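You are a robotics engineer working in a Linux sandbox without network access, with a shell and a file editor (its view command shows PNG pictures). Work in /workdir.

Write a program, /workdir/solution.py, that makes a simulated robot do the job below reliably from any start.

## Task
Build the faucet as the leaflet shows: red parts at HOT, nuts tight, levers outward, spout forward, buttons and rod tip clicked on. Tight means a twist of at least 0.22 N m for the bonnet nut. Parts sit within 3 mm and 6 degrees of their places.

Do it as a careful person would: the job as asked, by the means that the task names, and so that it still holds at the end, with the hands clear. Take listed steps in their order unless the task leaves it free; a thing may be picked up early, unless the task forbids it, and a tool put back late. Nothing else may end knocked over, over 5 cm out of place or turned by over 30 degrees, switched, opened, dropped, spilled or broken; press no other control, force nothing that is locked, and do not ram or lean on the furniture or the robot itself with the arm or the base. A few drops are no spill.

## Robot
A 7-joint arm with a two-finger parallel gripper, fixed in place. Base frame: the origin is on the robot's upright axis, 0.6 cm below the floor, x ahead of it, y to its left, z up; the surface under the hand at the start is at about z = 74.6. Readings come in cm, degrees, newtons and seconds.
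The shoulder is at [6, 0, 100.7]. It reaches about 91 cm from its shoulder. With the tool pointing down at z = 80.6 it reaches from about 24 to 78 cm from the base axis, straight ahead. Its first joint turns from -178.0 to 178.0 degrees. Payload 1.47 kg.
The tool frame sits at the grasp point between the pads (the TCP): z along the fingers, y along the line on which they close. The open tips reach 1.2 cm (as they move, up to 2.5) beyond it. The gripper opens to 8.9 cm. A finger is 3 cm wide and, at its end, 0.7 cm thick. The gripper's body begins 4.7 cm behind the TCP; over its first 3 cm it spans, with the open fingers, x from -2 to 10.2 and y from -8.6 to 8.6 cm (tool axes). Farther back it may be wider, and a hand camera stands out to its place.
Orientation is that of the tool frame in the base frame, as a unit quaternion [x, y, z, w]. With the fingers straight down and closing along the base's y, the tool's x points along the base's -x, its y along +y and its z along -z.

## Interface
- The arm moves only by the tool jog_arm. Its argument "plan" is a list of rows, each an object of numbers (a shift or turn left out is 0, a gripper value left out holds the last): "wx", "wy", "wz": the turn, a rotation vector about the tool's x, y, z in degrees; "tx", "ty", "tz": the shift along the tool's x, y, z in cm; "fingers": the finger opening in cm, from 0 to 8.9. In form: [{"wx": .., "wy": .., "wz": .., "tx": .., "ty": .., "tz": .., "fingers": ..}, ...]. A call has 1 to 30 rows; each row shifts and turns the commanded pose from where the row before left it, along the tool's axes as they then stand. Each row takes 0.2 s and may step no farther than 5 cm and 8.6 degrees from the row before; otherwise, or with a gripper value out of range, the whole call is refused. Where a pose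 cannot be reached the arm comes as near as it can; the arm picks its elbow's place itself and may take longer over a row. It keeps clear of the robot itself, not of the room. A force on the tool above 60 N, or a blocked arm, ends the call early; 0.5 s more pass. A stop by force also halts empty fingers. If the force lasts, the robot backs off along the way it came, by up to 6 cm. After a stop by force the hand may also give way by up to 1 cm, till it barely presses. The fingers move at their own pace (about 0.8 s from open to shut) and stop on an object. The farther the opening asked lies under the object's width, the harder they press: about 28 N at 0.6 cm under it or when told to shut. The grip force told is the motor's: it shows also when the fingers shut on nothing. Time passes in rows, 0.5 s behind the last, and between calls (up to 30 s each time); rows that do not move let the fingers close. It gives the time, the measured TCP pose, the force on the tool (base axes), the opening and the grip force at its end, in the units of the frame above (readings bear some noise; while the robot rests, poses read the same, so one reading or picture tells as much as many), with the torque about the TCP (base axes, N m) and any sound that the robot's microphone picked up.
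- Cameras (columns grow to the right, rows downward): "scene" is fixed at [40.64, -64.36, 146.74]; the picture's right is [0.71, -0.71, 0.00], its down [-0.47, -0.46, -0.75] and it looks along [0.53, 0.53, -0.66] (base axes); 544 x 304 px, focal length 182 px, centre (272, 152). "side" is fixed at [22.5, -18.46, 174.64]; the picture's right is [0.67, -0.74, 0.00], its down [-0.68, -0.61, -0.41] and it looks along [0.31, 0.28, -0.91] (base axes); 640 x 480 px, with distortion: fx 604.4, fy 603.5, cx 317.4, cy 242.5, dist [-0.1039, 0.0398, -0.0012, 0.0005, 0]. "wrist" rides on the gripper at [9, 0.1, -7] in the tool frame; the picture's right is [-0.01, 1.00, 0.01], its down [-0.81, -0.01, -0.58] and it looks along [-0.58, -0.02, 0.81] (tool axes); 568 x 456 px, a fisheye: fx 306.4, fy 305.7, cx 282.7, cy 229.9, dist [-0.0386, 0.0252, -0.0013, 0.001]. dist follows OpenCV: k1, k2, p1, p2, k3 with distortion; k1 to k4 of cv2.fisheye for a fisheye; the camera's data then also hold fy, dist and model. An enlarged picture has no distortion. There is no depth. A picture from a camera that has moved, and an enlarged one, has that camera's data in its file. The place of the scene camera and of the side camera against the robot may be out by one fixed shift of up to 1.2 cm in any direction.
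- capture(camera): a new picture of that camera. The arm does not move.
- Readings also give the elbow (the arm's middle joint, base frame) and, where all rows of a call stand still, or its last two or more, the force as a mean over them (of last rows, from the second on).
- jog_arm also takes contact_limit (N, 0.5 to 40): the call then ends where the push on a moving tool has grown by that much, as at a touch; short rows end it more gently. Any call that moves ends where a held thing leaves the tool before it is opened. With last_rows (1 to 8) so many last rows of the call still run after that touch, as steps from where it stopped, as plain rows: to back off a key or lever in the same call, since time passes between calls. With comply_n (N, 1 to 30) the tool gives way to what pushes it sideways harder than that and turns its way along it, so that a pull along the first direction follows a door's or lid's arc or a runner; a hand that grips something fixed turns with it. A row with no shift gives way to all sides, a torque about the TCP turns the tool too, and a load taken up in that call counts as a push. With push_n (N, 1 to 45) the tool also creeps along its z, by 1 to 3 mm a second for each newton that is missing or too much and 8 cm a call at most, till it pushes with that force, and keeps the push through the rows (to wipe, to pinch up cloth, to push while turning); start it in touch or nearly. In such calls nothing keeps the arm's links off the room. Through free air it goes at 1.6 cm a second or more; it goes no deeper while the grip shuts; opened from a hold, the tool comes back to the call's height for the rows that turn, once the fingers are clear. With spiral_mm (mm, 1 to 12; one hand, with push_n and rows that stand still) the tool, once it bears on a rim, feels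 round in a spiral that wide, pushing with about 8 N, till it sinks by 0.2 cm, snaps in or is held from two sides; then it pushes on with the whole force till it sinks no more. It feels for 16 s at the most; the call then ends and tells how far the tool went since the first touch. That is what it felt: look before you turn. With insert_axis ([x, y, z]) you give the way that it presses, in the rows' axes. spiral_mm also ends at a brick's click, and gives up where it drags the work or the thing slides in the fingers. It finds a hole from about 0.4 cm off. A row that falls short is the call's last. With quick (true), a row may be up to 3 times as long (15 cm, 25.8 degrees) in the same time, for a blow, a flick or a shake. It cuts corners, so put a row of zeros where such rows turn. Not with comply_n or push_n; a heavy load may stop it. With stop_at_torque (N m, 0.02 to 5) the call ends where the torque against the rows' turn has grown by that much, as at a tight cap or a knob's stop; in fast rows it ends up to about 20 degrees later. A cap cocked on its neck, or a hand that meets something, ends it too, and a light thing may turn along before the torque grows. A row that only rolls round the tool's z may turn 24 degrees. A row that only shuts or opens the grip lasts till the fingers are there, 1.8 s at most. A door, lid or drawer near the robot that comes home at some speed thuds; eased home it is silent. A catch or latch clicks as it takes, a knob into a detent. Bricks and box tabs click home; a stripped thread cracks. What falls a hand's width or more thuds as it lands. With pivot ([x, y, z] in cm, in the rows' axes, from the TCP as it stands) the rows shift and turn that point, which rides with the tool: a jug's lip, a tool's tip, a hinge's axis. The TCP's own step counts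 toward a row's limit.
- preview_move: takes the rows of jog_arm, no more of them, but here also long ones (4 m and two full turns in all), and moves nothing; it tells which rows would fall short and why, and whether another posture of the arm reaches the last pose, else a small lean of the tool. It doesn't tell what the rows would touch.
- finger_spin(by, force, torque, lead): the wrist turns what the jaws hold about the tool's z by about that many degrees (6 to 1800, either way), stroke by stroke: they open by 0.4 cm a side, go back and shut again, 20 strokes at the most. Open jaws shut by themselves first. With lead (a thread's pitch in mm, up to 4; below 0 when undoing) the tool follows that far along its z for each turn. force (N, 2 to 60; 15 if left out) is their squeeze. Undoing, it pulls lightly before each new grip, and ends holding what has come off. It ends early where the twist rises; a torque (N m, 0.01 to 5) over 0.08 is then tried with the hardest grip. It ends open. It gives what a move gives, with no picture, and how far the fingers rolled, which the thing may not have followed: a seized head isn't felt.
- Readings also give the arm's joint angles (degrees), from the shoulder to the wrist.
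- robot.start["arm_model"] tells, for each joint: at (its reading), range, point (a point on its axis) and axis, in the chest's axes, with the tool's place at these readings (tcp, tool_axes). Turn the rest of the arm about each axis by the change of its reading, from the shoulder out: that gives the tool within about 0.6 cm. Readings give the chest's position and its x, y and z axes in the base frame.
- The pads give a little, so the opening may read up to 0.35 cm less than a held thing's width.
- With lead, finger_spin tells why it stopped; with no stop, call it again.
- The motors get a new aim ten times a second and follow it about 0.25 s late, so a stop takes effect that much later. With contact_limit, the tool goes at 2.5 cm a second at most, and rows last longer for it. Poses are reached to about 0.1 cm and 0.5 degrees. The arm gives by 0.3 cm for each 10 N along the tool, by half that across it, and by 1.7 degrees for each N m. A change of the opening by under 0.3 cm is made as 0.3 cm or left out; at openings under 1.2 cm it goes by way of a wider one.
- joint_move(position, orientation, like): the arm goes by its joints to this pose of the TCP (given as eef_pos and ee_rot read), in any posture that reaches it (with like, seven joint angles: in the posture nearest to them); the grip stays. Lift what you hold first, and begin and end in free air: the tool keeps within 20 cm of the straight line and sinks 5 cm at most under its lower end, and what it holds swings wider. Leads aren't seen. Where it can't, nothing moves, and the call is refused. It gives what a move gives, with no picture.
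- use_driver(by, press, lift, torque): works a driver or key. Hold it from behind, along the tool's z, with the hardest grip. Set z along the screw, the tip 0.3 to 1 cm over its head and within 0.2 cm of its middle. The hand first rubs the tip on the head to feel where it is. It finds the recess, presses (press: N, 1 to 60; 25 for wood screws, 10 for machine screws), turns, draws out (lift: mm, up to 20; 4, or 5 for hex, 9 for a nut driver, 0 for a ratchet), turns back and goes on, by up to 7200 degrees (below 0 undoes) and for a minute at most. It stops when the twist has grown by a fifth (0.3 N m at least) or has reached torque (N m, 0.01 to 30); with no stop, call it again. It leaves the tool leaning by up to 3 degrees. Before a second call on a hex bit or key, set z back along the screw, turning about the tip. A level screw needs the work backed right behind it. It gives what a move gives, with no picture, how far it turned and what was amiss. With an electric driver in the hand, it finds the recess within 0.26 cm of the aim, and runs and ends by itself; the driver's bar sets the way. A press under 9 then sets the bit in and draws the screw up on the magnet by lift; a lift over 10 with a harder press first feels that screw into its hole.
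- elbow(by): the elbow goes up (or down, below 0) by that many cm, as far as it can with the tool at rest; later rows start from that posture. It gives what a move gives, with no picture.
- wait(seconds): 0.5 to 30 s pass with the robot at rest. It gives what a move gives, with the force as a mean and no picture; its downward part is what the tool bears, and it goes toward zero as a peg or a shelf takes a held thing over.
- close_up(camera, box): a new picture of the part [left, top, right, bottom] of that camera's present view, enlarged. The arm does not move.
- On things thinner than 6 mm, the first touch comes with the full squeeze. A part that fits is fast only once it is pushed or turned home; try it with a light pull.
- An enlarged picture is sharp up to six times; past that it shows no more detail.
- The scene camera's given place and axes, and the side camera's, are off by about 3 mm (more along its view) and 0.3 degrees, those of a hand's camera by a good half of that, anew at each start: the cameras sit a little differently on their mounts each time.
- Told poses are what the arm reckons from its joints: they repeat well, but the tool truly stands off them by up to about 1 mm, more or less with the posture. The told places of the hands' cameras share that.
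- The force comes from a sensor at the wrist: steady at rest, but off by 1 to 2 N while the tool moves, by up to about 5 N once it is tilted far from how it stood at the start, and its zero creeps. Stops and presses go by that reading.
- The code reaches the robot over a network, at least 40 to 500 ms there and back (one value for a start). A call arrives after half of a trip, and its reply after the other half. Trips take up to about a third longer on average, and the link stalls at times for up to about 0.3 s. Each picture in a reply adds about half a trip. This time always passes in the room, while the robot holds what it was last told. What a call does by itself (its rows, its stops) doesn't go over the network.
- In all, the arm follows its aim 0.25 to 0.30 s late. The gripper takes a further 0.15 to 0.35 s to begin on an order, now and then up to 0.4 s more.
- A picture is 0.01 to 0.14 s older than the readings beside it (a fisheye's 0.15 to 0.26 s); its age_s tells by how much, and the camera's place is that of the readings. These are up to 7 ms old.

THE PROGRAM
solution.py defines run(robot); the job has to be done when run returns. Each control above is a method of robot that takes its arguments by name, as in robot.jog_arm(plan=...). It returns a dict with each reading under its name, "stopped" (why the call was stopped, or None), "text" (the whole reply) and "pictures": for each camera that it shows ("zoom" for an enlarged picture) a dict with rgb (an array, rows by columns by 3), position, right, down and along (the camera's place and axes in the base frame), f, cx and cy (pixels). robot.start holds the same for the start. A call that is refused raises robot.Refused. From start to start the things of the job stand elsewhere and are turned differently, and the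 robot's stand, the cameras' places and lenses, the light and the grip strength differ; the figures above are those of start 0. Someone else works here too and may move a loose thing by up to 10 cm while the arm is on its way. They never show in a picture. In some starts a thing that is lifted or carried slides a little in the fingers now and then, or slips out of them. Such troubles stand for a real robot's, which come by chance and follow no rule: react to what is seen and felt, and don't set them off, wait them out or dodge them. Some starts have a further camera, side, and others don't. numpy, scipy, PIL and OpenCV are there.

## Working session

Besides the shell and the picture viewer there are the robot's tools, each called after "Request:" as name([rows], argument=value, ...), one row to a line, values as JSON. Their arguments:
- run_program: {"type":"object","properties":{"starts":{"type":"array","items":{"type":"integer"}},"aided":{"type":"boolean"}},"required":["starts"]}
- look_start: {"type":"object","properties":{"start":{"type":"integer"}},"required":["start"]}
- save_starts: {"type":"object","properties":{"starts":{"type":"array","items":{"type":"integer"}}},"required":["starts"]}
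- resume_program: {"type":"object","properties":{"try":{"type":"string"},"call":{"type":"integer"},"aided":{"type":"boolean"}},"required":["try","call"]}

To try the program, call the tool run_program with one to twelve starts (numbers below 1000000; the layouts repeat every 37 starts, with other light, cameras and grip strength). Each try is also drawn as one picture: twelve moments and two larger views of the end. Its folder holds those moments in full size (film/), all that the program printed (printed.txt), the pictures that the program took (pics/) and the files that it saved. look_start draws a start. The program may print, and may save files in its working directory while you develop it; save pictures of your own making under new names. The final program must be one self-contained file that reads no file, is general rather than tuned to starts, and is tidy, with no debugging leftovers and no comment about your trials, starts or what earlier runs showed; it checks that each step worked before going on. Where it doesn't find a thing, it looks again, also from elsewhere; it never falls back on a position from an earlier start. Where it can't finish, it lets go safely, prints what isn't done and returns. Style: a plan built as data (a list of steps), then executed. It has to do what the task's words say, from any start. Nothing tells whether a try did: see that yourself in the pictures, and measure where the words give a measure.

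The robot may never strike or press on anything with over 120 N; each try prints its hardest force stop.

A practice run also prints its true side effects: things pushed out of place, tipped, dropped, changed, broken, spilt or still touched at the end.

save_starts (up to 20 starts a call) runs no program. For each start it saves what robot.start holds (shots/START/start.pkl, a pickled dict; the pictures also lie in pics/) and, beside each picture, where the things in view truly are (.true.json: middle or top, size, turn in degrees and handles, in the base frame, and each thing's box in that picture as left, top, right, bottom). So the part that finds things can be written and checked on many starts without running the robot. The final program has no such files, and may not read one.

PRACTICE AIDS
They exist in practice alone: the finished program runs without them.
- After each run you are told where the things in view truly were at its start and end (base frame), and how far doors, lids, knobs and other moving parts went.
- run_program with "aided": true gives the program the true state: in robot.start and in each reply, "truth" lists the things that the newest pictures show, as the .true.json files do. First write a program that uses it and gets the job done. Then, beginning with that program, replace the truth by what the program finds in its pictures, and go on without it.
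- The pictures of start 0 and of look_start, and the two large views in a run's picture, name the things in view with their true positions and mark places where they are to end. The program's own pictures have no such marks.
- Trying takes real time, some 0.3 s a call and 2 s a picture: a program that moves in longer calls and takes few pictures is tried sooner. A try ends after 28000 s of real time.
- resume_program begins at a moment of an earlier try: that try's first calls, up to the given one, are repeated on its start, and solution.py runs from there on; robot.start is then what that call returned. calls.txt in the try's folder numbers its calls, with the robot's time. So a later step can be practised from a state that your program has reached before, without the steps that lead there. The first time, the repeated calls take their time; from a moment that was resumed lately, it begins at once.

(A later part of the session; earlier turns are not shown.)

```bash
cd /workdir && ls && wc -l dev/*.py && cat dev/a_geom.py dev/b_model.py
```

```text
build.sh
dev
dv.py
mont.py
pics
py
runs
shots
solution.py
start0
tr.py
tv.py
   260 dev/a_geom.py
    96 dev/b_model.py
   279 dev/c_view.py
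   250 dev/d_arm.py
   111 dev/e_find.py
   270 dev/f_bench.py
    94 dev/g_grasp.py
   458 dev/h_job.py
    66 dev/x0.py
   104 dev/x1.py
     8 dev/x2.py
    40 dev/x3.py
    22 dev/x_survey.py
  2058 total
"""Builds the basin faucet of the leaflet with the wrist camera and the force sensor.

Lengths are in cm, angles in degrees, forces in N. A pose is a 4 x 4 matrix.
"""
from collections import namedtuple
from functools import cached_property

import cv2
import numpy as np
from scipy.spatial import cKDTree
from scipy.spatial.transform import Rotation

X, Y, Z = np.eye(3)


# ---------------------------------------------------------------- poses

def unit(v):
    v = np.asarray(v, float)
    return v / np.maximum(np.linalg.norm(v, axis=-1, keepdims=True), 1e-12)


def length(v):
    return np.linalg.norm(v, axis=-1)


def pose(axes=np.eye(3), origin=(0, 0, 0)):
    out = np.eye(4)
    out[:3, :3], out[:3, 3] = axes, origin
    return out


def shift(v):
    return pose(origin=v)


def turn(rotation_vector):
    return pose(cv2.Rodrigues(np.radians(np.asarray(rotation_vector, float)))[0])


def turn_of(frame):
    return Rotation.from_matrix(frame[:3, :3]).as_rotvec(degrees=True)


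def inverse(frame):
    return pose(frame[:3, :3].T, -frame[:3, :3].T @ frame[:3, 3])


def moved(frame, points):
    return np.asarray(points, float) @ frame[:3, :3].T + frame[:3, 3]


def nudged(frame, change, pivot):
    """The frame shifted by change[:3] and turned by change[3:] about a point, in base axes."""
    return shift(pivot + change[:3]) @ turn(change[3:]) @ shift(-pivot) @ frame


def heading(v):
    return np.degrees(np.arctan2(v[1], v[0]))


def wrapped(angle):
    return (angle + 180) % 360 - 180


def ramp(value, none, full):
    return np.clip((value - none) / (full - none), 0, 1)


def angle_between(a, b):
    return np.degrees(np.arccos(np.clip(unit(a) @ unit(b), -1, 1)))


def swing(a, b):
    """The shortest turn that takes direction a to direction b."""
    return turn(unit(np.cross(a, b)) * angle_between(a, b))


def circle(count):
    angles = (np.arange(count) + 0.5) * 2 * np.pi / count
    return np.stack([np.cos(angles), np.sin(angles), 0 * angles], 1)


def spaced(a, b, gap):
    """Points about a gap apart on the way from a to b."""
    a, b = np.asarray(a, float), np.asarray(b, float)
    count = max(1, int(round(length(b - a) / gap)))
    return a + (np.arange(count)[:, None] + 0.5) / count * (b - a)


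def lattice(*axes):
    return np.stack(np.meshgrid(*axes, indexing="ij"), -1).reshape(-1, len(axes)).astype(float)


# ---------------------------------------------------------------- solids
# Each solid tells which points lie inside it, which edges a picture taken from an eye point
# may show (as points and tangents), and gives points on its skin.

class Lathe:
    """A solid of revolution about z, given by its closed (radius, z) profile."""

    CELL = 0.01

    def __init__(self, profile, smooth=()):
        self.profile = np.array(profile, float)
        self.rims = [p for i, p in enumerate(self.profile) if p[0] > 0 and i not in smooth]
        self.sides = list(zip(self.profile, np.roll(self.profile, -1, 0)))
        self.bottom = self.profile[:, 1].min() - 4 * self.CELL

    @cached_property
    def section(self):
        cells = np.round((self.profile - [0, self.bottom]) / self.CELL).astype(np.int32)
        mask = np.zeros(cells.max(0)[::-1] + 4, np.uint8)
        return cv2.erode(cv2.fillPoly(mask, [cells], 1), np.ones((5, 5), np.uint8)) > 0

    def contains(self, p):
        rows, columns = self.section.shape
        column = np.minimum(np.hypot(p[..., 0], p[..., 1]) / self.CELL + 0.5, columns - 1)
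        row = np.clip((p[..., 2] - self.bottom) / self.CELL + 0.5, 0, rows - 1)
        return self.section[row.astype(int), column.astype(int)]

    def edges(self, eye, gap):
        for radius, z in self.rims:
            ring = circle(max(8, int(2 * np.pi * radius / gap)))
            yield ring * radius + z * Z, ring[:, [1, 0, 2]] * [-1, 1, 0]
        for (r0, z0), (r1, z1) in self.sides:
            if z1 - z0 < 0.19:
                continue
            cosine = (r0 + (r1 - r0) / (z1 - z0) * (eye[2] - z0)) / max(length(eye[:2]), 1e-9)
            for side in (-1, 1) if abs(cosine) < 1 else ():
                angle = np.arctan2(eye[1], eye[0]) + side * np.arccos(cosine)
                out = np.array([np.cos(angle), np.sin(angle), 0])
                yield straight_edge(out * r0 + z0 * Z, out * r1 + z1 * Z, gap)

    def skin(self, gap):
        stations = [p for a, b in self.sides if a[0] + b[0] > 0 for p in (a, *spaced(a, b, gap))]
        return np.vstack([circle(max(4, int(2 * np.pi * r / gap))) * r + z * Z for r, z in stations])


class Slab:
    """A plate from z = 0 up, with rounded corners and with holes given as (x, y, radius)."""

    def __init__(self, size, corner=0.0, holes=()):
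        self.core = np.array(size[:2]) / 2 - corner
        self.height, self.corner, self.holes = size[2], corner, holes

    def contains(self, p, margin=0.02):
        beyond = np.abs(p[..., :2]) - self.core
        outside = length(np.maximum(beyond, 0)) + np.minimum(beyond.max(-1), 0)
        inside = (outside < self.corner - margin) & (p[..., 2] > margin) & (p[..., 2] < self.height - margin)
        for x, y, radius in self.holes:
            inside &= np.hypot(p[..., 0] - x, p[..., 1] - y) > radius + margin
        return inside

    def edges(self, eye, gap):
        (a, b), r = self.core, self.corner
        for z in (0, self.height):
            for s in (-1, 1):
                yield straight_edge([-a, s * (b + r), z], [a, s * (b + r), z], gap)
                yield straight_edge([s * (a + r), -b, z], [s * (a + r), b, z], gap)
            if r > 0:
                ring = circle(4 * max(1, int(1.6 * r / gap)))
                yield ring * r + np.sign(ring) * [a, b, 0] + z * Z, np.cross(Z, ring)
            for x, y, radius in self.holes:
                ring = circle(max(8, int(8 * radius / gap)))
                yield ring * radius + [x, y, z], np.cross(Z, ring)
        for signs in lattice((-1, 1), (-1, 1), [0]):
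            centre = signs * [a, b, 0]
            for side in (-1, 1):
                out = side * unit(np.cross(Z, eye - centre))
                if (out * signs >= 0).all():
                    yield straight_edge(centre + r * out, centre + r * out + self.height * Z, gap / 2)

    def skin(self, gap):
        a, b = self.core + self.corner
        spans = ((-a, a), (-b, b), (0, self.height))
        points = lattice(*[np.linspace(lo, hi, int((hi - lo) / gap) + 2) for lo, hi in spans])
        return points[self.contains(points, -0.01) & ~self.contains(points, 0.6 * gap)]


class Tube:
    """A round tube along a centre line."""

    def __init__(self, line, radius):
        self.line, self.radius = np.array(line, float), radius
        self.along = unit(np.gradient(self.line, axis=0))

    def contains(self, p):
        nearest = ((self.line ** 2).sum(1) - 2 * p @ self.line.T).min(-1) + (p ** 2).sum(-1)
        return nearest < (self.radius - 0.03) ** 2

    def edges(self, eye, gap):
        sight = eye - self.line
        sight -= self.along * (sight * self.along).sum(1, keepdims=True)
        cosine = np.minimum(self.radius / length(sight), 1)[:, None]
        for side in (-1, 1):
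            out = unit(sight) * cosine + side * np.cross(self.along, unit(sight)) * np.sqrt(1 - cosine ** 2)
            yield self.line + self.radius * out, self.along

    def skin(self, gap):
        across = np.cross(self.along, Y)
        return np.vstack([self.line + self.radius * (c * across + s * Y) for c, s, _ in circle(12)])


def straight_edge(a, b, gap):
    points = spaced(a, b, gap)
    return points, np.tile(unit(np.subtract(b, a)), (len(points), 1))


class Body:
    """A rigid shape made of solids, each alone or as (solid, pose)."""

    STEPS = 0.06 + 0.05 * np.arange(34) + 0.005 * np.arange(34) ** 2

    def __init__(self, *solids, gap=0.15):
        self.solids = [s if isinstance(s, tuple) else (s, np.eye(4)) for s in solids]
        self.gap, self._sketches = gap, {}

    @cached_property
    def skin(self):
        points = np.vstack([moved(frame, solid.skin(max(0.3, self.gap))) for solid, frame in self.solids])
        return points[np.unique(np.round(points / self.gap), axis=0, return_index=True)[1]]

    @cached_property
    def middle(self):
        return (self.skin.min(0) + self.skin.max(0)) / 2

    @cached_property
    def radius(self):
        return length(self.skin - self.middle).max()

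    def apart(self, frame, other):
        """How far the body's points lie apart, at most, between two poses."""
        return length(moved(frame, self.skin[::7]) - moved(other, self.skin[::7])).max()

    def hides(self, points, eye):
        """Which of the points the body hides from the eye."""
        probes = points[:, None] + unit(eye - points)[:, None] * self.STEPS[:, None]
        return np.any([solid.contains(moved(inverse(frame), probes)).any(1) for solid, frame in self.solids], 0)

    def all_edges(self, eye, gap):
        pieces = [(moved(frame, p), t @ frame[:3, :3].T) for solid, frame in self.solids
                  for p, t in solid.edges(moved(inverse(frame), eye), gap)]
        return np.vstack([p for p, _ in pieces]), np.vstack([t for _, t in pieces])

    def edges(self, eye, gap):
        points, tangents = self.all_edges(eye, gap)
        seen = ~self.hides(points, eye)
        return points[seen], tangents[seen]

    def sketch(self, eye, gap):
        """The edges as seen from about the eye's direction; these are kept for later."""
        key = (*np.round(unit(eye - self.middle) * 8), gap)
        if key not in self._sketches:
            points, tangents = self.edges(self.middle + 30 * unit(key[:3]), gap)
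            apart = np.unique(np.round(points / (0.6 * gap)), axis=0, return_index=True)[1]
            self._sketches[key] = points[apart], tangents[apart]
        return self._sketches[key]


# ---------------------------------------------------------------- the hand

WIDEST = 8.9
FINGER_BOXES, SEEN_BOXES = 8, 9


def fingertip(opening):
    """How far the fingertips reach beyond the TCP; they swing on links 5.5 cm long."""
    return np.sqrt(5.5 ** 2 - (opening / 2 - 0.9) ** 2) - 3.0


def hand_boxes(opening):
    """Boxes (low and high corner, tool frame) that hold the hand; the camera sees the first ones."""
    y, z = opening / 2, fingertip(opening)
    finger = [[[-1.45, y, z - 3.7], [1.45, y + 0.2, z - 0.2]],
              [[-1.5, y + 0.2, z - 3.9], [1.5, y + 0.7, z - 0.1]],
              [[-0.8, y + 0.7, z - 4.2], [0.8, y + 1.35, z - 0.8]],
              [[-1.5, y + 0.1, z - 5.2], [1.5, y + 2.0, z - 3.9]]]
    link = [[-1.5, 0, z - 8.5], [1.5, y + 4.3, z - 5.2]]
    housing = [[-2.3, -5.0, -8.0], [2.3, 5.0, -4.7]]
    rest = [[[-3.9, -5.3, -16.0], [3.9, 5.3, -8.0]],
            [[-6.0, -2.0, -12.5], [-3.5, 2.0, -7.6]],
            [[3.0, -1.8, -13.0], [11.8, 1.8, -6.0]],
            [[-5.5, -5.5, -30.0], [5.5, 5.5, -16.0]]]

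    def mirrored(box):
        return np.sort(np.multiply(box, [1, -1, 1]), 0)

    return np.array([*finger, *map(mirrored, finger), housing, link, mirrored(link), *rest])


def box_corners(boxes):
    return np.where(lattice(*[(0, 1)] * 3), boxes[:, 1:], boxes[:, :1]).reshape(-1, 3)


def finger_body(opening):
    """The two finger plates with their pads, in the tool frame."""
    solids = []
    for side in (0, 180):
        face = turn(side * Z) @ shift([0, opening / 2, fingertip(opening)]) @ turn(-90 * X)
        solids += [(Slab((3.06, 4.0, 0.5), 0.24), face @ shift([0, 2.04, 0.22])),
                   (Slab((2.98, 3.72, 0.22), 0.33), face @ shift([0, 2.0, 0]))]
    return Body(*solids, gap=0.1)


# ---------------------------------------------------------------- the shapes of the job
# A part's frame has its origin under its axis, with z up as it is fitted. The faucet's frame has
# its origin on the deck under the spout post, with x to the back.

SPAN, GUIDE, LABEL, DECK = 5.1, 2.6, -3.8, 3.0

VALVE_POST = Lathe([(0, 0), (1.3, 0), (1.3, 4.1), (1.2, 4.2), (0.88, 4.2), (0.78, 4.1), (0.78, 1.2), (0, 1.2)], [6])
SPOUT_POST = Lathe([(0, 0), (1.1, 0), (1.1, 3.78), (1.1, 3.96), (1.1, 5.0), (0.9, 5.2), (0, 5.2)])
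ROD_GUIDE = Lathe([(0, 0), (0.59, 0), (0.59, 1.68), (0.42, 1.68), (0.32, 1.58), (0.32, 0.2), (0, 0.2)], [5])
POSTS = Body((VALVE_POST, shift(SPAN * Y)), (VALVE_POST, shift(-SPAN * Y)), SPOUT_POST, (ROD_GUIDE, shift(GUIDE * X)))
STONE = Body((Slab((11.0, 21.0, DECK)), shift([0.4, 0, -DECK])),
             *[(Slab((13.4, 3.0, 1.3)), shift([0.35, y, -DECK])) for y in (-7.7, 7.7)], gap=0.35)

BLOCK_BASE = Slab((20.0, 6.0, 1.2))
CUP = Lathe([(0.72, 1.2), (1.39, 1.2), (1.39, 2.65), (0.72, 2.65)])
BLOCK = Body(BLOCK_BASE, (CUP, shift(-7.5 * X)), (CUP, shift(-2.5 * X)),
             (Lathe([(0.33, 1.2), (0.95, 1.2), (0.95, 2.65), (0.33, 2.65)]), shift(2.5 * X)),
             (Lathe([(0, 1.2), (1.12, 1.2), (1.12, 3.7), (0, 3.7)]), shift(7.5 * X)), gap=0.3)

PLATE = Body((Slab((5.8, 15.6, 1.8), 1.26, [(-0.71, SPAN, 1.34), (-0.71, -SPAN, 1.34), (-0.71, 0, 1.135),
                                            (GUIDE - 0.71, 0, 0.63)]), shift(0.71 * X)), gap=0.25)
SEAT = Body(Lathe([(0, 0), (0.65, 0), (0.75, 0.1), (0.75, 1.3), (0.65, 1.4), (0, 1.4)]), gap=0.1)
CARTRIDGE = Body(Lathe([(0, 0), (0.63, 0), (0.75, 0.12), (0.75, 1.6), (1.15, 1.6), (1.15, 1.94), (1.09, 2.0),
                        (0.72, 2.0), (0.72, 2.94), (0.66, 3.0), (0.39, 3.0), (0.39, 4.7), (0.3, 4.8), (0, 4.8)]),
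                 gap=0.12)
NUT = Body(Lathe([(1.42, 0), (1.68, 0), (1.68, 1.5), (1.59, 1.6), (0.82, 1.6), (0.77, 1.55), (0.77, 1.3),
                  (1.34, 1.3), (1.34, 0.1)], [2, 7]))
ROD = Body(Lathe([(0, 0), (0.22, 0), (0.3, 0.08), (0.3, 7.12), (0.22, 7.2), (0, 7.2)]), gap=0.1)
ROD_TIP = Body(Lathe([(0.42, 0), (0.8, 0), (0.8, 1.02), (0.8, 1.5), (0.5, 1.8), (0, 1.8), (0, 1.0), (0.32, 1.0),
                      (0.32, 0.1)], [7]), gap=0.1)
RING = Body(Lathe([(1.23, 0), (1.66, 0), (1.66, 0.9), (1.23, 0.9), (1.13, 0.8), (1.13, 0.1)]))
BUTTON = Body(Lathe([(0, 0), (0.5, 0), (0.6, 0.1), (0.6, 0.7), (0.95, 0.7), (0.95, 1.4), (0.75, 1.6), (0, 1.6)]),
              gap=0.1)
HUB = Lathe([(1.8, 0), (2.15, 0), (2.15, 3.65), (1.85, 4.7), (1.3, 5.63), (1.2, 5.63), (1.2, 6.2), (1.1, 6.3),
             (0.72, 6.3), (0.62, 6.2), (0.62, 5.6), (0, 5.6), (0, 3.6), (1.8, 3.6)], [3, 10, 13])
HANDLE = Body(HUB, (Slab((6.2, 1.2, 0.76), 0.25), shift(4.83 * Z) @ turn(-6 * Y) @ shift([4.1, 0, -0.38])), gap=0.2)
BEND = np.radians(np.linspace(0, 168.7, 43))
SPOUT_LINE = np.vstack([spaced([0, 0, 4.0], [0, 0, 7.02], 0.28),
                        np.column_stack([4 * np.cos(BEND) - 4, 0 * BEND, 7.16 + 4 * np.sin(BEND)])])
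SPOUT = Body(Lathe([(1.44, 0), (1.59, 0), (1.59, 2.9), (0.95, 4.02), (0, 4.02), (0, 2.6), (1.13, 2.6), (1.13, 0.3)],
                   [6, 7]),
             Tube(SPOUT_LINE, 0.945),
             (Lathe([(0, -0.19), (1.03, -0.19), (1.03, 1.18), (0, 1.18)]), shift(SPOUT_LINE[-1]) @ turn(-168.7 * Y)),
             gap=0.2)


def leaflet_body(width):
    """The leaflet on its stand, which leans back from its front edge."""
    return Body((Slab((0.75 * width, width, 0.2)), turn(-66 * Y) @ shift([0.375 * width, 0, -0.2])), gap=1.0)
```

```bash
cd /workdir && cat dev/h_job.py
```

```text
# ---------------------------------------------------------------- handling the parts

class Handler:
    """Finds, takes, carries and sets down the loose parts."""

    CRUISE = 9.0

    def __init__(self, arm, bench):
        self.arm, self.bench = arm, bench
        self.held = self.grasp = self.in_hand = None

    def clearance(self):
        """A measure of how far a tool pose is too low to pass over the things on the table."""
        disc = cv2.getStructuringElement(cv2.MORPH_ELLIPSE, (21, 21))
        roof = self.bench.level + np.maximum(cv2.dilate(self.bench.heights(), disc) + 2.5, self.CRUISE)
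        points = np.vstack([lattice(*np.linspace(low, high, 3).T) for low, high in hand_boxes(6)])
        if self.held:
            points = np.vstack([points, moved(self.in_hand, self.held.kind.body.skin[::15])])

        def lack(tool):
            places = moved(tool, points)
            return max(0.0, (roof[self.bench.index(places)] - places[:, 2]).max())

        return lack

    def go(self, tool, opening=None):
        self.arm.travel(tool, self.clearance(), opening)

    def look_from(self, spot, points, margin, distance=27):
        """A picture of the points, taken from over a spot."""
        tool = self.arm.viewpoint(spot, distance)
        self.go(self.arm.linkage.raised(tool, self.clearance()(tool)), WIDEST)
        return self.arm.look(points, margin)

    def look_about(self, points, margin, count=2):
        """Pictures of the points from their two sides, and a third one from the robot's side."""
        middle = np.reshape(points, (-1, 3)).mean(0)
        outward = turn(self.arm.linkage.bearing(middle) * Z)
        return [self.look_from(middle + moved(outward, offset), points, margin)
                for offset in ([0, 9, 0], [0, -9, 0], [-11, 0, 0])[:count]]

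    def survey(self):
        """Looks over the whole table."""
        arm, bench, views = self.arm, self.bench, []
        for column, y in enumerate(np.linspace(-47, 47, 6)):
            for x in (-15, 2, 19)[::1 if column % 2 else -1]:
                spot = moved(bench.faucet, [x, y, -DECK])
                if arm.linkage.range_of(spot) < 95:
                    arm.travel(arm.viewpoint(spot, 40), hand_over(bench.level + 27), WIDEST)
                    views.append(arm.look(spot, 19))
        if bench.table is None:
            bench.chart(views)
        bench.update(views, bench.table & bench.around(arm.linkage.shoulder, 92))

    def examine(self, spot, radius, margin, count=2):
        self.bench.update(self.look_about(spot, margin, count), self.bench.around(spot, radius))

    def confirm(self, thing):
        """Has a close look at a loose thing and its neighbours. Tells whether it is still there."""
        self.examine(thing.middle, thing.kind.body.radius + 6, thing.kind.body.radius + 6)
        return thing in self.bench.loose

    def locate(self, kind, near):
        """A loose thing of a kind, just seen; it is looked for ever more widely."""
        bench = self.bench
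        for search in range(6):
            for _ in range(3):
                known = sorted(bench.all_of(kind), key=lambda thing: length(thing.middle - near))
                if known and self.confirm(known[0]):
                    return known[0]
            if search in (1, 3):
                self.survey()
            elif search < 5:
                self.examine(bench.last_seen.get(kind, near), 17, 14, 3)
        raise Setback(f"no {kind.name} was found")

    def sighted(self, thing):
        """The pose of a thing that lies before the fingers, from a new picture."""
        body = thing.kind.body
        view = self.arm.look(thing.skin, 0.8)
        screens = [(t.kind.body, t.frame) for t in self.bench.fixed + self.bench.loose
                   if t is not thing and length(t.skin - thing.middle).min() < body.radius + 5]
        tilt, swivel = float(body is SPOUT), float(not thing.kind.lathed)
        frame, share = refine([view], body, thing.frame, [0.15, 0.15, 0.01 + 0.05 * tilt, tilt, tilt, swivel],
                              0.2 + 0.1 * tilt, screens)
        hidden = len(view.outline(body, frame, screens)[0]) < 0.5 * len(view.outline(body, frame)[0])
        trace("sighted", thing, frame, share, hidden)
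        if hidden:
            return thing.frame
        if share < 0.7 * thing.kind.least or body.apart(frame, thing.frame) > 0.5 + 0.3 * tilt:
            raise Setback(f"the {thing.kind.name} is no longer where it was")
        return frame

    def pick(self, thing, move):
        arm, grasp = self.arm, move.grasp
        thing.frame = move.start.frame
        self.go(thing.frame @ grasp.frame @ shift(-4.5 * Z), move.start.opening)
        thing.frame = self.sighted(thing)
        if arm.feel(thing.frame @ grasp.frame):
            raise Setback(f"the fingers met something on the way to the {thing.kind.name}")
        arm.trim(thing.frame @ grasp.frame)
        thing.frame = self.sighted(thing)
        arm.grip(0)
        if abs(arm.opening - grasp.width) > 0.25:
            raise Setback(f"the fingers missed the {thing.kind.name}")
        off_middle = (inverse(arm.tool) @ thing.frame @ grasp.frame @ shift(2 * Z))[1, 3]
        self.held, self.grasp, self.in_hand = thing, grasp, shift(-off_middle * Y) @ inverse(arm.tool) @ thing.frame
        self.bench.loose.remove(thing)
        arm.move(shift(3 * Z) @ arm.aim, step=0.6)

    def check_hold(self):
        """Sees how the held thing now sits in the fingers."""
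        body = self.held.kind.body
        if abs(self.arm.opening - self.grasp.width) > 0.3:
            raise Setback(f"the {self.held.kind.name} has slipped")
        view = self.arm.look(moved(self.arm.tool @ self.in_hand, body.skin), 1.0)
        pivot, swivel = 1.8 * Z, 0 if self.held.kind.lathed else 1

        def fitted(frame, spread):
            change, share = adjust(lambda x: [(view, body, view.tool @ nudged(frame, x, pivot), ())], spread, 0.15)
            return nudged(frame, change, pivot), share

        kept, share = fitted(self.in_hand, [0.1, 0.05, 0.02, 0.3, 1, swivel])
        tilts = [view.tool @ nudged(self.in_hand, np.r_[0, 0, 0, 0, tilt, 0], pivot) for tilt in ticks(24, 4)]
        slides = lattice(ticks(1.0, 0.1), [0], ticks(1.0, 0.1) + 0.5) @ view.tool[:3, :3].T
        rough = inverse(view.tool) @ best_fit([view], body, tilts, slides, 0.08)[0]
        slid, slid_share = fitted(rough, [0.2, 0.05, 0.2, 0.3, 4, swivel])
        trace("hold", self.in_hand, kept, share, slid, slid_share)
        self.in_hand = slid if slid_share > share + 0.08 else kept

    def let_go(self, opening, idle):
        """Opens the fingers once no force is left on them, and draws back. Gives the thing."""
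        arm, thing = self.arm, self.held
        arm.relax(idle)
        thing.frame, self.held = arm.tool @ self.in_hand, None
        arm.grip(opening)
        self.withdraw()
        return thing

    def withdraw(self):
        self.arm.move(self.arm.aim @ shift(-4.5 * Z), step=1.0)

    def free_places(self, thing, up):
        """Poses for a thing on a clear spot of the table that is in easy reach."""
        bench = self.bench
        room = np.minimum(bench.depth_in(bench.table & (bench.heights() <= 0) & ~bench.around(bench.faucet[:3, 3], 15)),
                          thing.kind.body.radius + 9)
        merit = (room - 0.3 * np.maximum(np.abs(self.arm.linkage.range_of(bench.cells) - 50) - 8, 0)
                 - 0.02 * length(bench.cells - thing.middle))
        spot = bench.cells[np.unravel_index(merit.argmax(), merit.shape)]
        rests = thing.kind.rests(up)
        return [shift(spot) @ frame for frame in (rests[::len(rests) // 12] if rests[1:] else thing.kind.alike(rests[0]))]

    def set_down(self, stance):
        arm = self.arm
        self.go(shift(2.5 * Z) @ stance.frame @ inverse(self.in_hand))
        self.check_hold()
        idle, tool = arm.force, stance.frame @ inverse(self.in_hand)
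        arm.feel(shift(0.6 * Z) @ tool)
        arm.sink(shift(-0.6 * Z) @ tool, 2.5 + self.held.kind.body.radius / 3, idle)
        self.bench.loose.append(self.let_go(stance.opening, idle))

    def take(self, thing, move, surroundings, kept):
        """Picks a thing up for a move, or else clears away a thing that is in the way. Tells which it did."""
        blockers = surroundings.blockers(move)
        trace("take", thing, move, blockers)
        if not blockers:
            self.pick(thing, move)
        elif self.confirm(blockers[0]):
            self.set_aside(blockers[0], (*kept, thing))
        return not blockers

    def set_aside(self, thing, kept=(), goals=()):
        """Moves a thing to a clear spot, and lays it so that it can go on from there to the goals."""
        kind = thing.kind
        surroundings = Surroundings(self.arm.linkage, self.bench, thing, kept)
        places = self.free_places(thing, max(kind.ups, key=lambda up: up @ thing.frame[2, :3]))
        onward = surroundings.best_move(kind.grasps, places, goals) if goals and not kind.lathed else None
        starts = kind.alike(thing.frame)
        move = (onward and surroundings.best_move(kind.grasps, starts, [onward.start.frame])
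                or surroundings.best_move(kind.grasps, starts, places))
        if not move:
            raise Setback(f"the fingers can't get at the {kind.name}")
        if self.take(thing, move, surroundings, kept):
            self.set_down(move.goal)

    def fetch(self, kind, place):
        """Takes a thing of a kind in a grasp that can bring it to a place. Gives the stance there."""
        goals, near = kind.alike(place), place[:3, 3]
        for _ in range(7):
            thing = self.locate(kind, near)
            surroundings = Surroundings(self.arm.linkage, self.bench, thing)
            move = surroundings.best_move(kind.grasps, kind.alike(thing.frame), goals)
            if not move:
                self.set_aside(thing, goals=goals)
            elif self.take(thing, move, surroundings, ()):
                return move.goal
            near = thing.middle
        raise Setback(f"the {kind.name} can't be taken in a way that fits")

    def recover(self):
        """Brings the hand back to free air, and sets down what it still holds."""
        arm, thing = self.arm, self.held
        if thing and arm.opening > 0.35:
            arm.slide(shift(3 * Z) @ arm.aim, 1.0)
            thing.frame = arm.tool @ self.in_hand
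            places = [place for up in thing.kind.ups for place in self.free_places(thing, up)]
            stance = Surroundings(arm.linkage, self.bench, thing).best_stance(places, self.grasp)
            self.set_down(stance if stance.cost < np.inf else Stance(0, places[0], self.grasp.width + 1.6, []))
            return
        if thing:
            self.bench.last_seen[thing.kind] = np.r_[arm.tool[:2, 3], self.bench.level]
        self.held = None
        arm.grip(arm.opening + 0.6)
        arm.slide(arm.aim @ shift(-3 * Z), 1.0)


# ---------------------------------------------------------------- the job

# place: the part's pose in the faucet's frame when it is fitted; entry: its height when it meets
# its host; release: the height at which it is let go; push: the force that the fingers put it on
# with; host: the kind that it is centred on, if not the posts; finish: what is done to it then.
Step = namedtuple("Step", "title kind place entry release push host finish", defaults=(None, None))


def leaflet_steps(hot):
    sides = [("HOT", "red", hot * SPAN), ("COLD", "blue", -hot * SPAN)]
    return [
        Step("cover plate", "cover plate", shift([0, 0, 0]), 5.2, 0.0, 10),
        *[Step(f"{side} seat", "seat", shift([0, y, 1.2]), 4.2, 3.6, 6) for side, _, y in sides],
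        *[Step(f"{side} cartridge", f"{colour} cartridge", shift([0, y, 2.6]), 4.2, 2.6, CLICK_FORCE)
          for side, colour, y in sides],
        *[Step(f"{side} bonnet nut", "nut", shift([0, y, 3.4]), 6.1, 4.0, 6, finish="tighten") for side, _, y in sides],
        Step("lift rod", "rod", shift([GUIDE, 0, 0]), 1.8, 0.0, 6),
        Step("rod tip", "rod tip", shift([GUIDE, 0, 6.2]), 7.2, 6.35, 6, "rod", "click"),
        Step("spout ring", "ring", shift([0, 0, 1.8]), 5.2, 3.4, 6),
        Step("spout", "spout", shift([0, 0, 2.7]), 5.2, 2.7, 12, finish="align"),
        *[Step(f"{side} handle", "handle", shift([0, y, 1.9]) @ turn(np.sign(y) * 90 * Z), 5.0, 1.9, 14, "nut", "align")
          for side, _, y in sides],
        *[Step(f"{side} button", f"{colour} button", shift([0, y, 7.5]), 8.2, 7.65, 8, "handle", "click")
          for side, colour, y in sides],
    ]


class Fitter(Handler):
    """Does the steps of the leaflet."""

    TRIES = 5

    def place_of(self, step, height=None):
        rise = 0 if height is None else height - step.place[2, 3]
        return shift(rise * Z) @ self.bench.faucet @ step.place

    def height_of(self, frame):
        return frame[2, 3] - self.bench.faucet[2, 3]

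    def screens(self, thing):
        """The fitted things that may hide some of this one."""
        return [(t.kind.body, t.frame) for t in self.bench.fixed
                if t is not thing and (t.kind.grasps or t is self.bench.posts)]

    def leaning(self, views, rod, screens):
        """The pose of the rod, which leans a little in its guide, and how well it fits the views."""
        upright = shift(rod.frame[:3, 3])
        frame, _ = best_fit(views, ROD, [upright @ turn(lean) for lean in square(3, 1)], square(0, 1), 0.06, screens)
        lean, share = adjust(lambda x: [(view, ROD, frame @ turn(x), screens) for view in views], [1, 1, 0], 0.1)
        return frame @ turn(lean), share

    def mouth_offset(self, step):
        """How far from its nominal place the camera sees the spot where the held part has to go on."""
        mouth = self.place_of(step, step.entry)[:3, 3]
        hosts = [t for t in self.bench.fixed if t.kind.name == step.host] or [self.bench.posts]
        host = min(hosts, key=lambda thing: length(thing.middle - mouth))
        held = self.held.kind.body
        view = self.arm.look(host.skin[length(host.skin - mouth) < held.radius + 3], 0.7)
        screens = self.screens(host) + [(held, view.tool @ self.in_hand)]
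        if host.kind.body is ROD:
            frame, share = self.leaning([view], host, screens)
        else:
            frame, share = refine([view], host.kind.body, host.frame, [0.08, 0.08, 0.01, 0, 0, 0], 0.15, screens)
        trace("host", host, frame, share)
        frame = frame if share > 0.25 else host.frame
        spot = (mouth[2] - frame[2, 3]) * Z if step.host else moved(inverse(host.frame), mouth)
        return (moved(frame, spot) - mouth) * [1, 1, 0]

    def insert(self, step, stance):
        """Puts the held part on or in its host and lets go of it."""
        arm = self.arm

        def tool_for(height, offset):
            return shift(offset + (height - step.release) * Z) @ stance.frame @ inverse(self.in_hand)

        def left():
            return self.height_of(arm.tool @ self.in_hand) - step.release

        before = -0.8 * self.bench.faucet[:3, 0] if step.kind in ("ring", "spout") else np.zeros(3)
        drops = step.release > step.place[2, 3] + 1
        hover = step.entry + (4.0 if step.kind in ("nut", "handle") else 2.0)
        self.go(tool_for(hover, before))
        for _ in range(3):
            self.check_hold()
            offset = self.mouth_offset(step)
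            idle, goal = arm.force, tool_for(step.release - (0 if drops else 0.6), offset)
            if not arm.feel(tool_for(step.entry + 0.35, offset + before)):
                arm.feel(tool_for(step.entry + 0.3, offset))
                arm.trim(tool_for(step.entry + 0.3, offset))
            arm.sink(tool_for(step.entry - 0.5, offset), 7, idle)
            if left() < step.entry - step.release - 0.15:
                arm.sink(goal, step.push, idle)
            trace("sunk", self, left(), idle)
            if left() > 0.25:
                arm.relax(idle)
                arm.call("jog_arm", plan=[{}] * 3, push_n=8, spiral_mm=4, insert_axis=(-arm.tool[2, :3]).tolist())
                goal[:2, 3] = arm.tool[:2, 3]
                arm.sink(goal, step.push, idle)
                trace("spiral", self, left(), idle)
            if left() <= 0.25:
                return self.let_go(stance.opening, idle)
            arm.relax(idle)
            arm.move(shift((hover - step.release - left()) * Z) @ arm.aim, step=0.6)
            arm.move(tool_for(hover, before))
        raise Setback(f"the {step.title} does not go on")

    def inspect(self, step):
        """The part as it is seen at its place on the faucet, or None."""
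        thing = Thing(KINDS[step.kind], self.place_of(step))
        body = thing.kind.body
        if body is SEAT:
            view = self.look_from(thing.middle, thing.skin, 2.0, 22)
            bore, rim = (view.sample(view.smooth, moved(thing.frame, hoop(*at))).mean(0) for at in ((0.4, 1.4), (1.05, 3)))
            trace("note", "bore", bore, rim)
            return thing if bore[0] - bore[2] < 0.1 * (rim[0] - rim[2]) else None
        views = self.look_about(thing.skin, 2.0)
        screens, swivel = self.screens(thing), 0 if thing.kind.lathed or body is PLATE else 4
        frames = [thing.frame @ turn(yaw * Z) for yaw in np.unique(ticks(6, 1) * swivel)]
        rises = np.arange(-0.1, min(step.entry - step.place[2, 3], 2.5), 0.15)
        frame, _ = best_fit(views, body, frames, lattice(ticks(0.3, 0.15), ticks(0.3, 0.15), rises), 0.1, screens)
        if body is ROD:
            thing.frame, share = self.leaning(views, thing, screens)
        else:
            thing.frame, share = refine(views, body, frame, [0.15, 0.15, 0.2, 0.3, 0.3, swivel], 0.15, screens)
        colour = colour_match(views, thing.kind.marks, thing.frame, square(0, 1))[0]
        trace("inspect", self, step, thing, share, colour)
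        return thing if share > 0.25 else None

    def hand_on(self, thing, grasps, frames):
        """Brings the hand over a fitted thing, ready for the best of the grasps. Gives that move."""
        for _ in range(3):
            move = Surroundings(self.arm.linkage, self.bench, thing).best_move(grasps, frames, frames)
            if not move:
                break
            if not move.start.blockers:
                return move
            if self.confirm(move.start.blockers[0]):
                self.set_aside(move.start.blockers[0])
        raise Setback(f"the fingers can't get at the fitted {thing.kind.name}")

    def tighten(self, step, nut):
        """Screws a nut down till it resists with more than the twist asked for."""
        arm = self.arm
        nut.frame = self.place_of(step, self.height_of(nut.frame))
        move = self.hand_on(nut, pinches(0.9 * Z, 0.5, 3.36, leans=[0], offsets=[0]), nut.kind.alike(nut.frame))
        tool = move.start.frame @ move.grasp.frame
        self.go(shift(4 * Z) @ tool, 4.2)
        if arm.feel(tool):
            raise Setback("the fingers met something on the way to the nut")
        arm.trim(tool)
        idle = arm.rest()
        for _ in range(3):
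            reply = arm.call("finger_spin", by=1800, force=25, torque=SPIN_TORQUE, lead=2)
            trace("spin", self, reply)
            arm.grip(0)
            arm.relax(idle)
            first, slack, twist = arm.aim, arm.state["torque"][2], 0.0
            for _ in range(12):
                if twist < PROOF_TORQUE:
                    arm.move(arm.aim @ turn(0.45 * Z))
                    twist = arm.state["torque"][2] - slack
                    trace("twist", twist)
            arm.grip(4.2)
            arm.move(first)
            if twist >= PROOF_TORQUE:
                return self.withdraw()
        raise Setback("the nut does not get tight")

    def click(self, step, thing):
        """Presses a part home with the shut fingertips."""
        arm = self.arm
        top = thing.kind.body.skin[:, 2].max()
        upright = shift(moved(thing.frame, top * Z) - top * Z)
        move = self.hand_on(thing, pinches((top + 0.6) * Z, 0, 0, leans=[0], offsets=[0]), thing.kind.alike(upright))
        tool = move.start.frame @ move.grasp.frame
        self.go(tool, 0)
        idle = arm.rest()
        arm.sink(shift(-2.2 * Z) @ tool, CLICK_FORCE, idle)
        trace("pressed", self, idle)
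        arm.relax(idle)
        self.withdraw()

    def align(self, step, thing):
        """Turns a spout or a handle on its post till it points as it should."""
        arm = self.arm
        goal = thing.frame @ turn(-self.yaw_error(step, thing) * Z)
        move = Surroundings(arm.linkage, self.bench, thing, self.bench.loose).best_move(
            thing.kind.grasps, [thing.frame], [goal])
        if not move:
            raise Setback(f"the fingers can't get at the {step.title}")
        tool = thing.frame @ move.grasp.frame
        self.go(tool @ shift(-4.5 * Z), move.start.opening)
        if arm.feel(tool):
            raise Setback(f"the fingers met something on the way to the {step.title}")
        idle = arm.rest()
        arm.grip(0)
        for angle in np.linspace(0, -self.yaw_error(step, thing), 4)[1:]:
            arm.move(thing.frame @ turn(angle * Z) @ move.grasp.frame, step=0.3)
        arm.relax(idle)
        arm.grip(move.goal.opening)
        self.withdraw()

    def yaw_error(self, step, thing):
        return 0.0 if thing.kind.lathed else wrapped(heading(thing.frame[:3, 0]) - heading(self.place_of(step)[:3, 0]))

    def fit(self, step):
        """Does one step, and does it over till the part is seen and felt to be as it should."""
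        clicks, tight, thing = self.arm.clicks, False, None
        for attempt in range(self.TRIES):
            try:
                thing = self.inspect(step) if thing else None
                if not thing:
                    stance = self.fetch(KINDS[step.kind], self.place_of(step, step.release))
                    thing = self.held
                    self.insert(step, stance)
                    thing = self.inspect(step)
                for _ in range(3):
                    if not thing:
                        raise Setback("it is not seen in its place")
                    proud = self.height_of(thing.frame) - step.place[2, 3] > 0.3
                    if step.finish == "tighten" and not tight:
                        self.tighten(step, thing)
                        tight = True
                    elif step.finish == "click" and self.arm.clicks == clicks:
                        self.click(step, thing)
                    elif step.finish == "align" and abs(self.yaw_error(step, thing)) > 3:
                        self.align(step, thing)
                    elif proud:
                        raise Setback("it stands too high")
                    else:
                        thing.frame[2, 3] = self.place_of(step)[2, 3]
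                        self.bench.fixed.append(thing)
                        return
                    thing = self.inspect(step)
            except Setback as setback:
                print(f"{step.title}: {setback}")
                self.recover()
        raise Setback(f"gave up on the {step.title}")


SPIN_TORQUE, PROOF_TORQUE, CLICK_FORCE = 0.32, 0.25, 46
```

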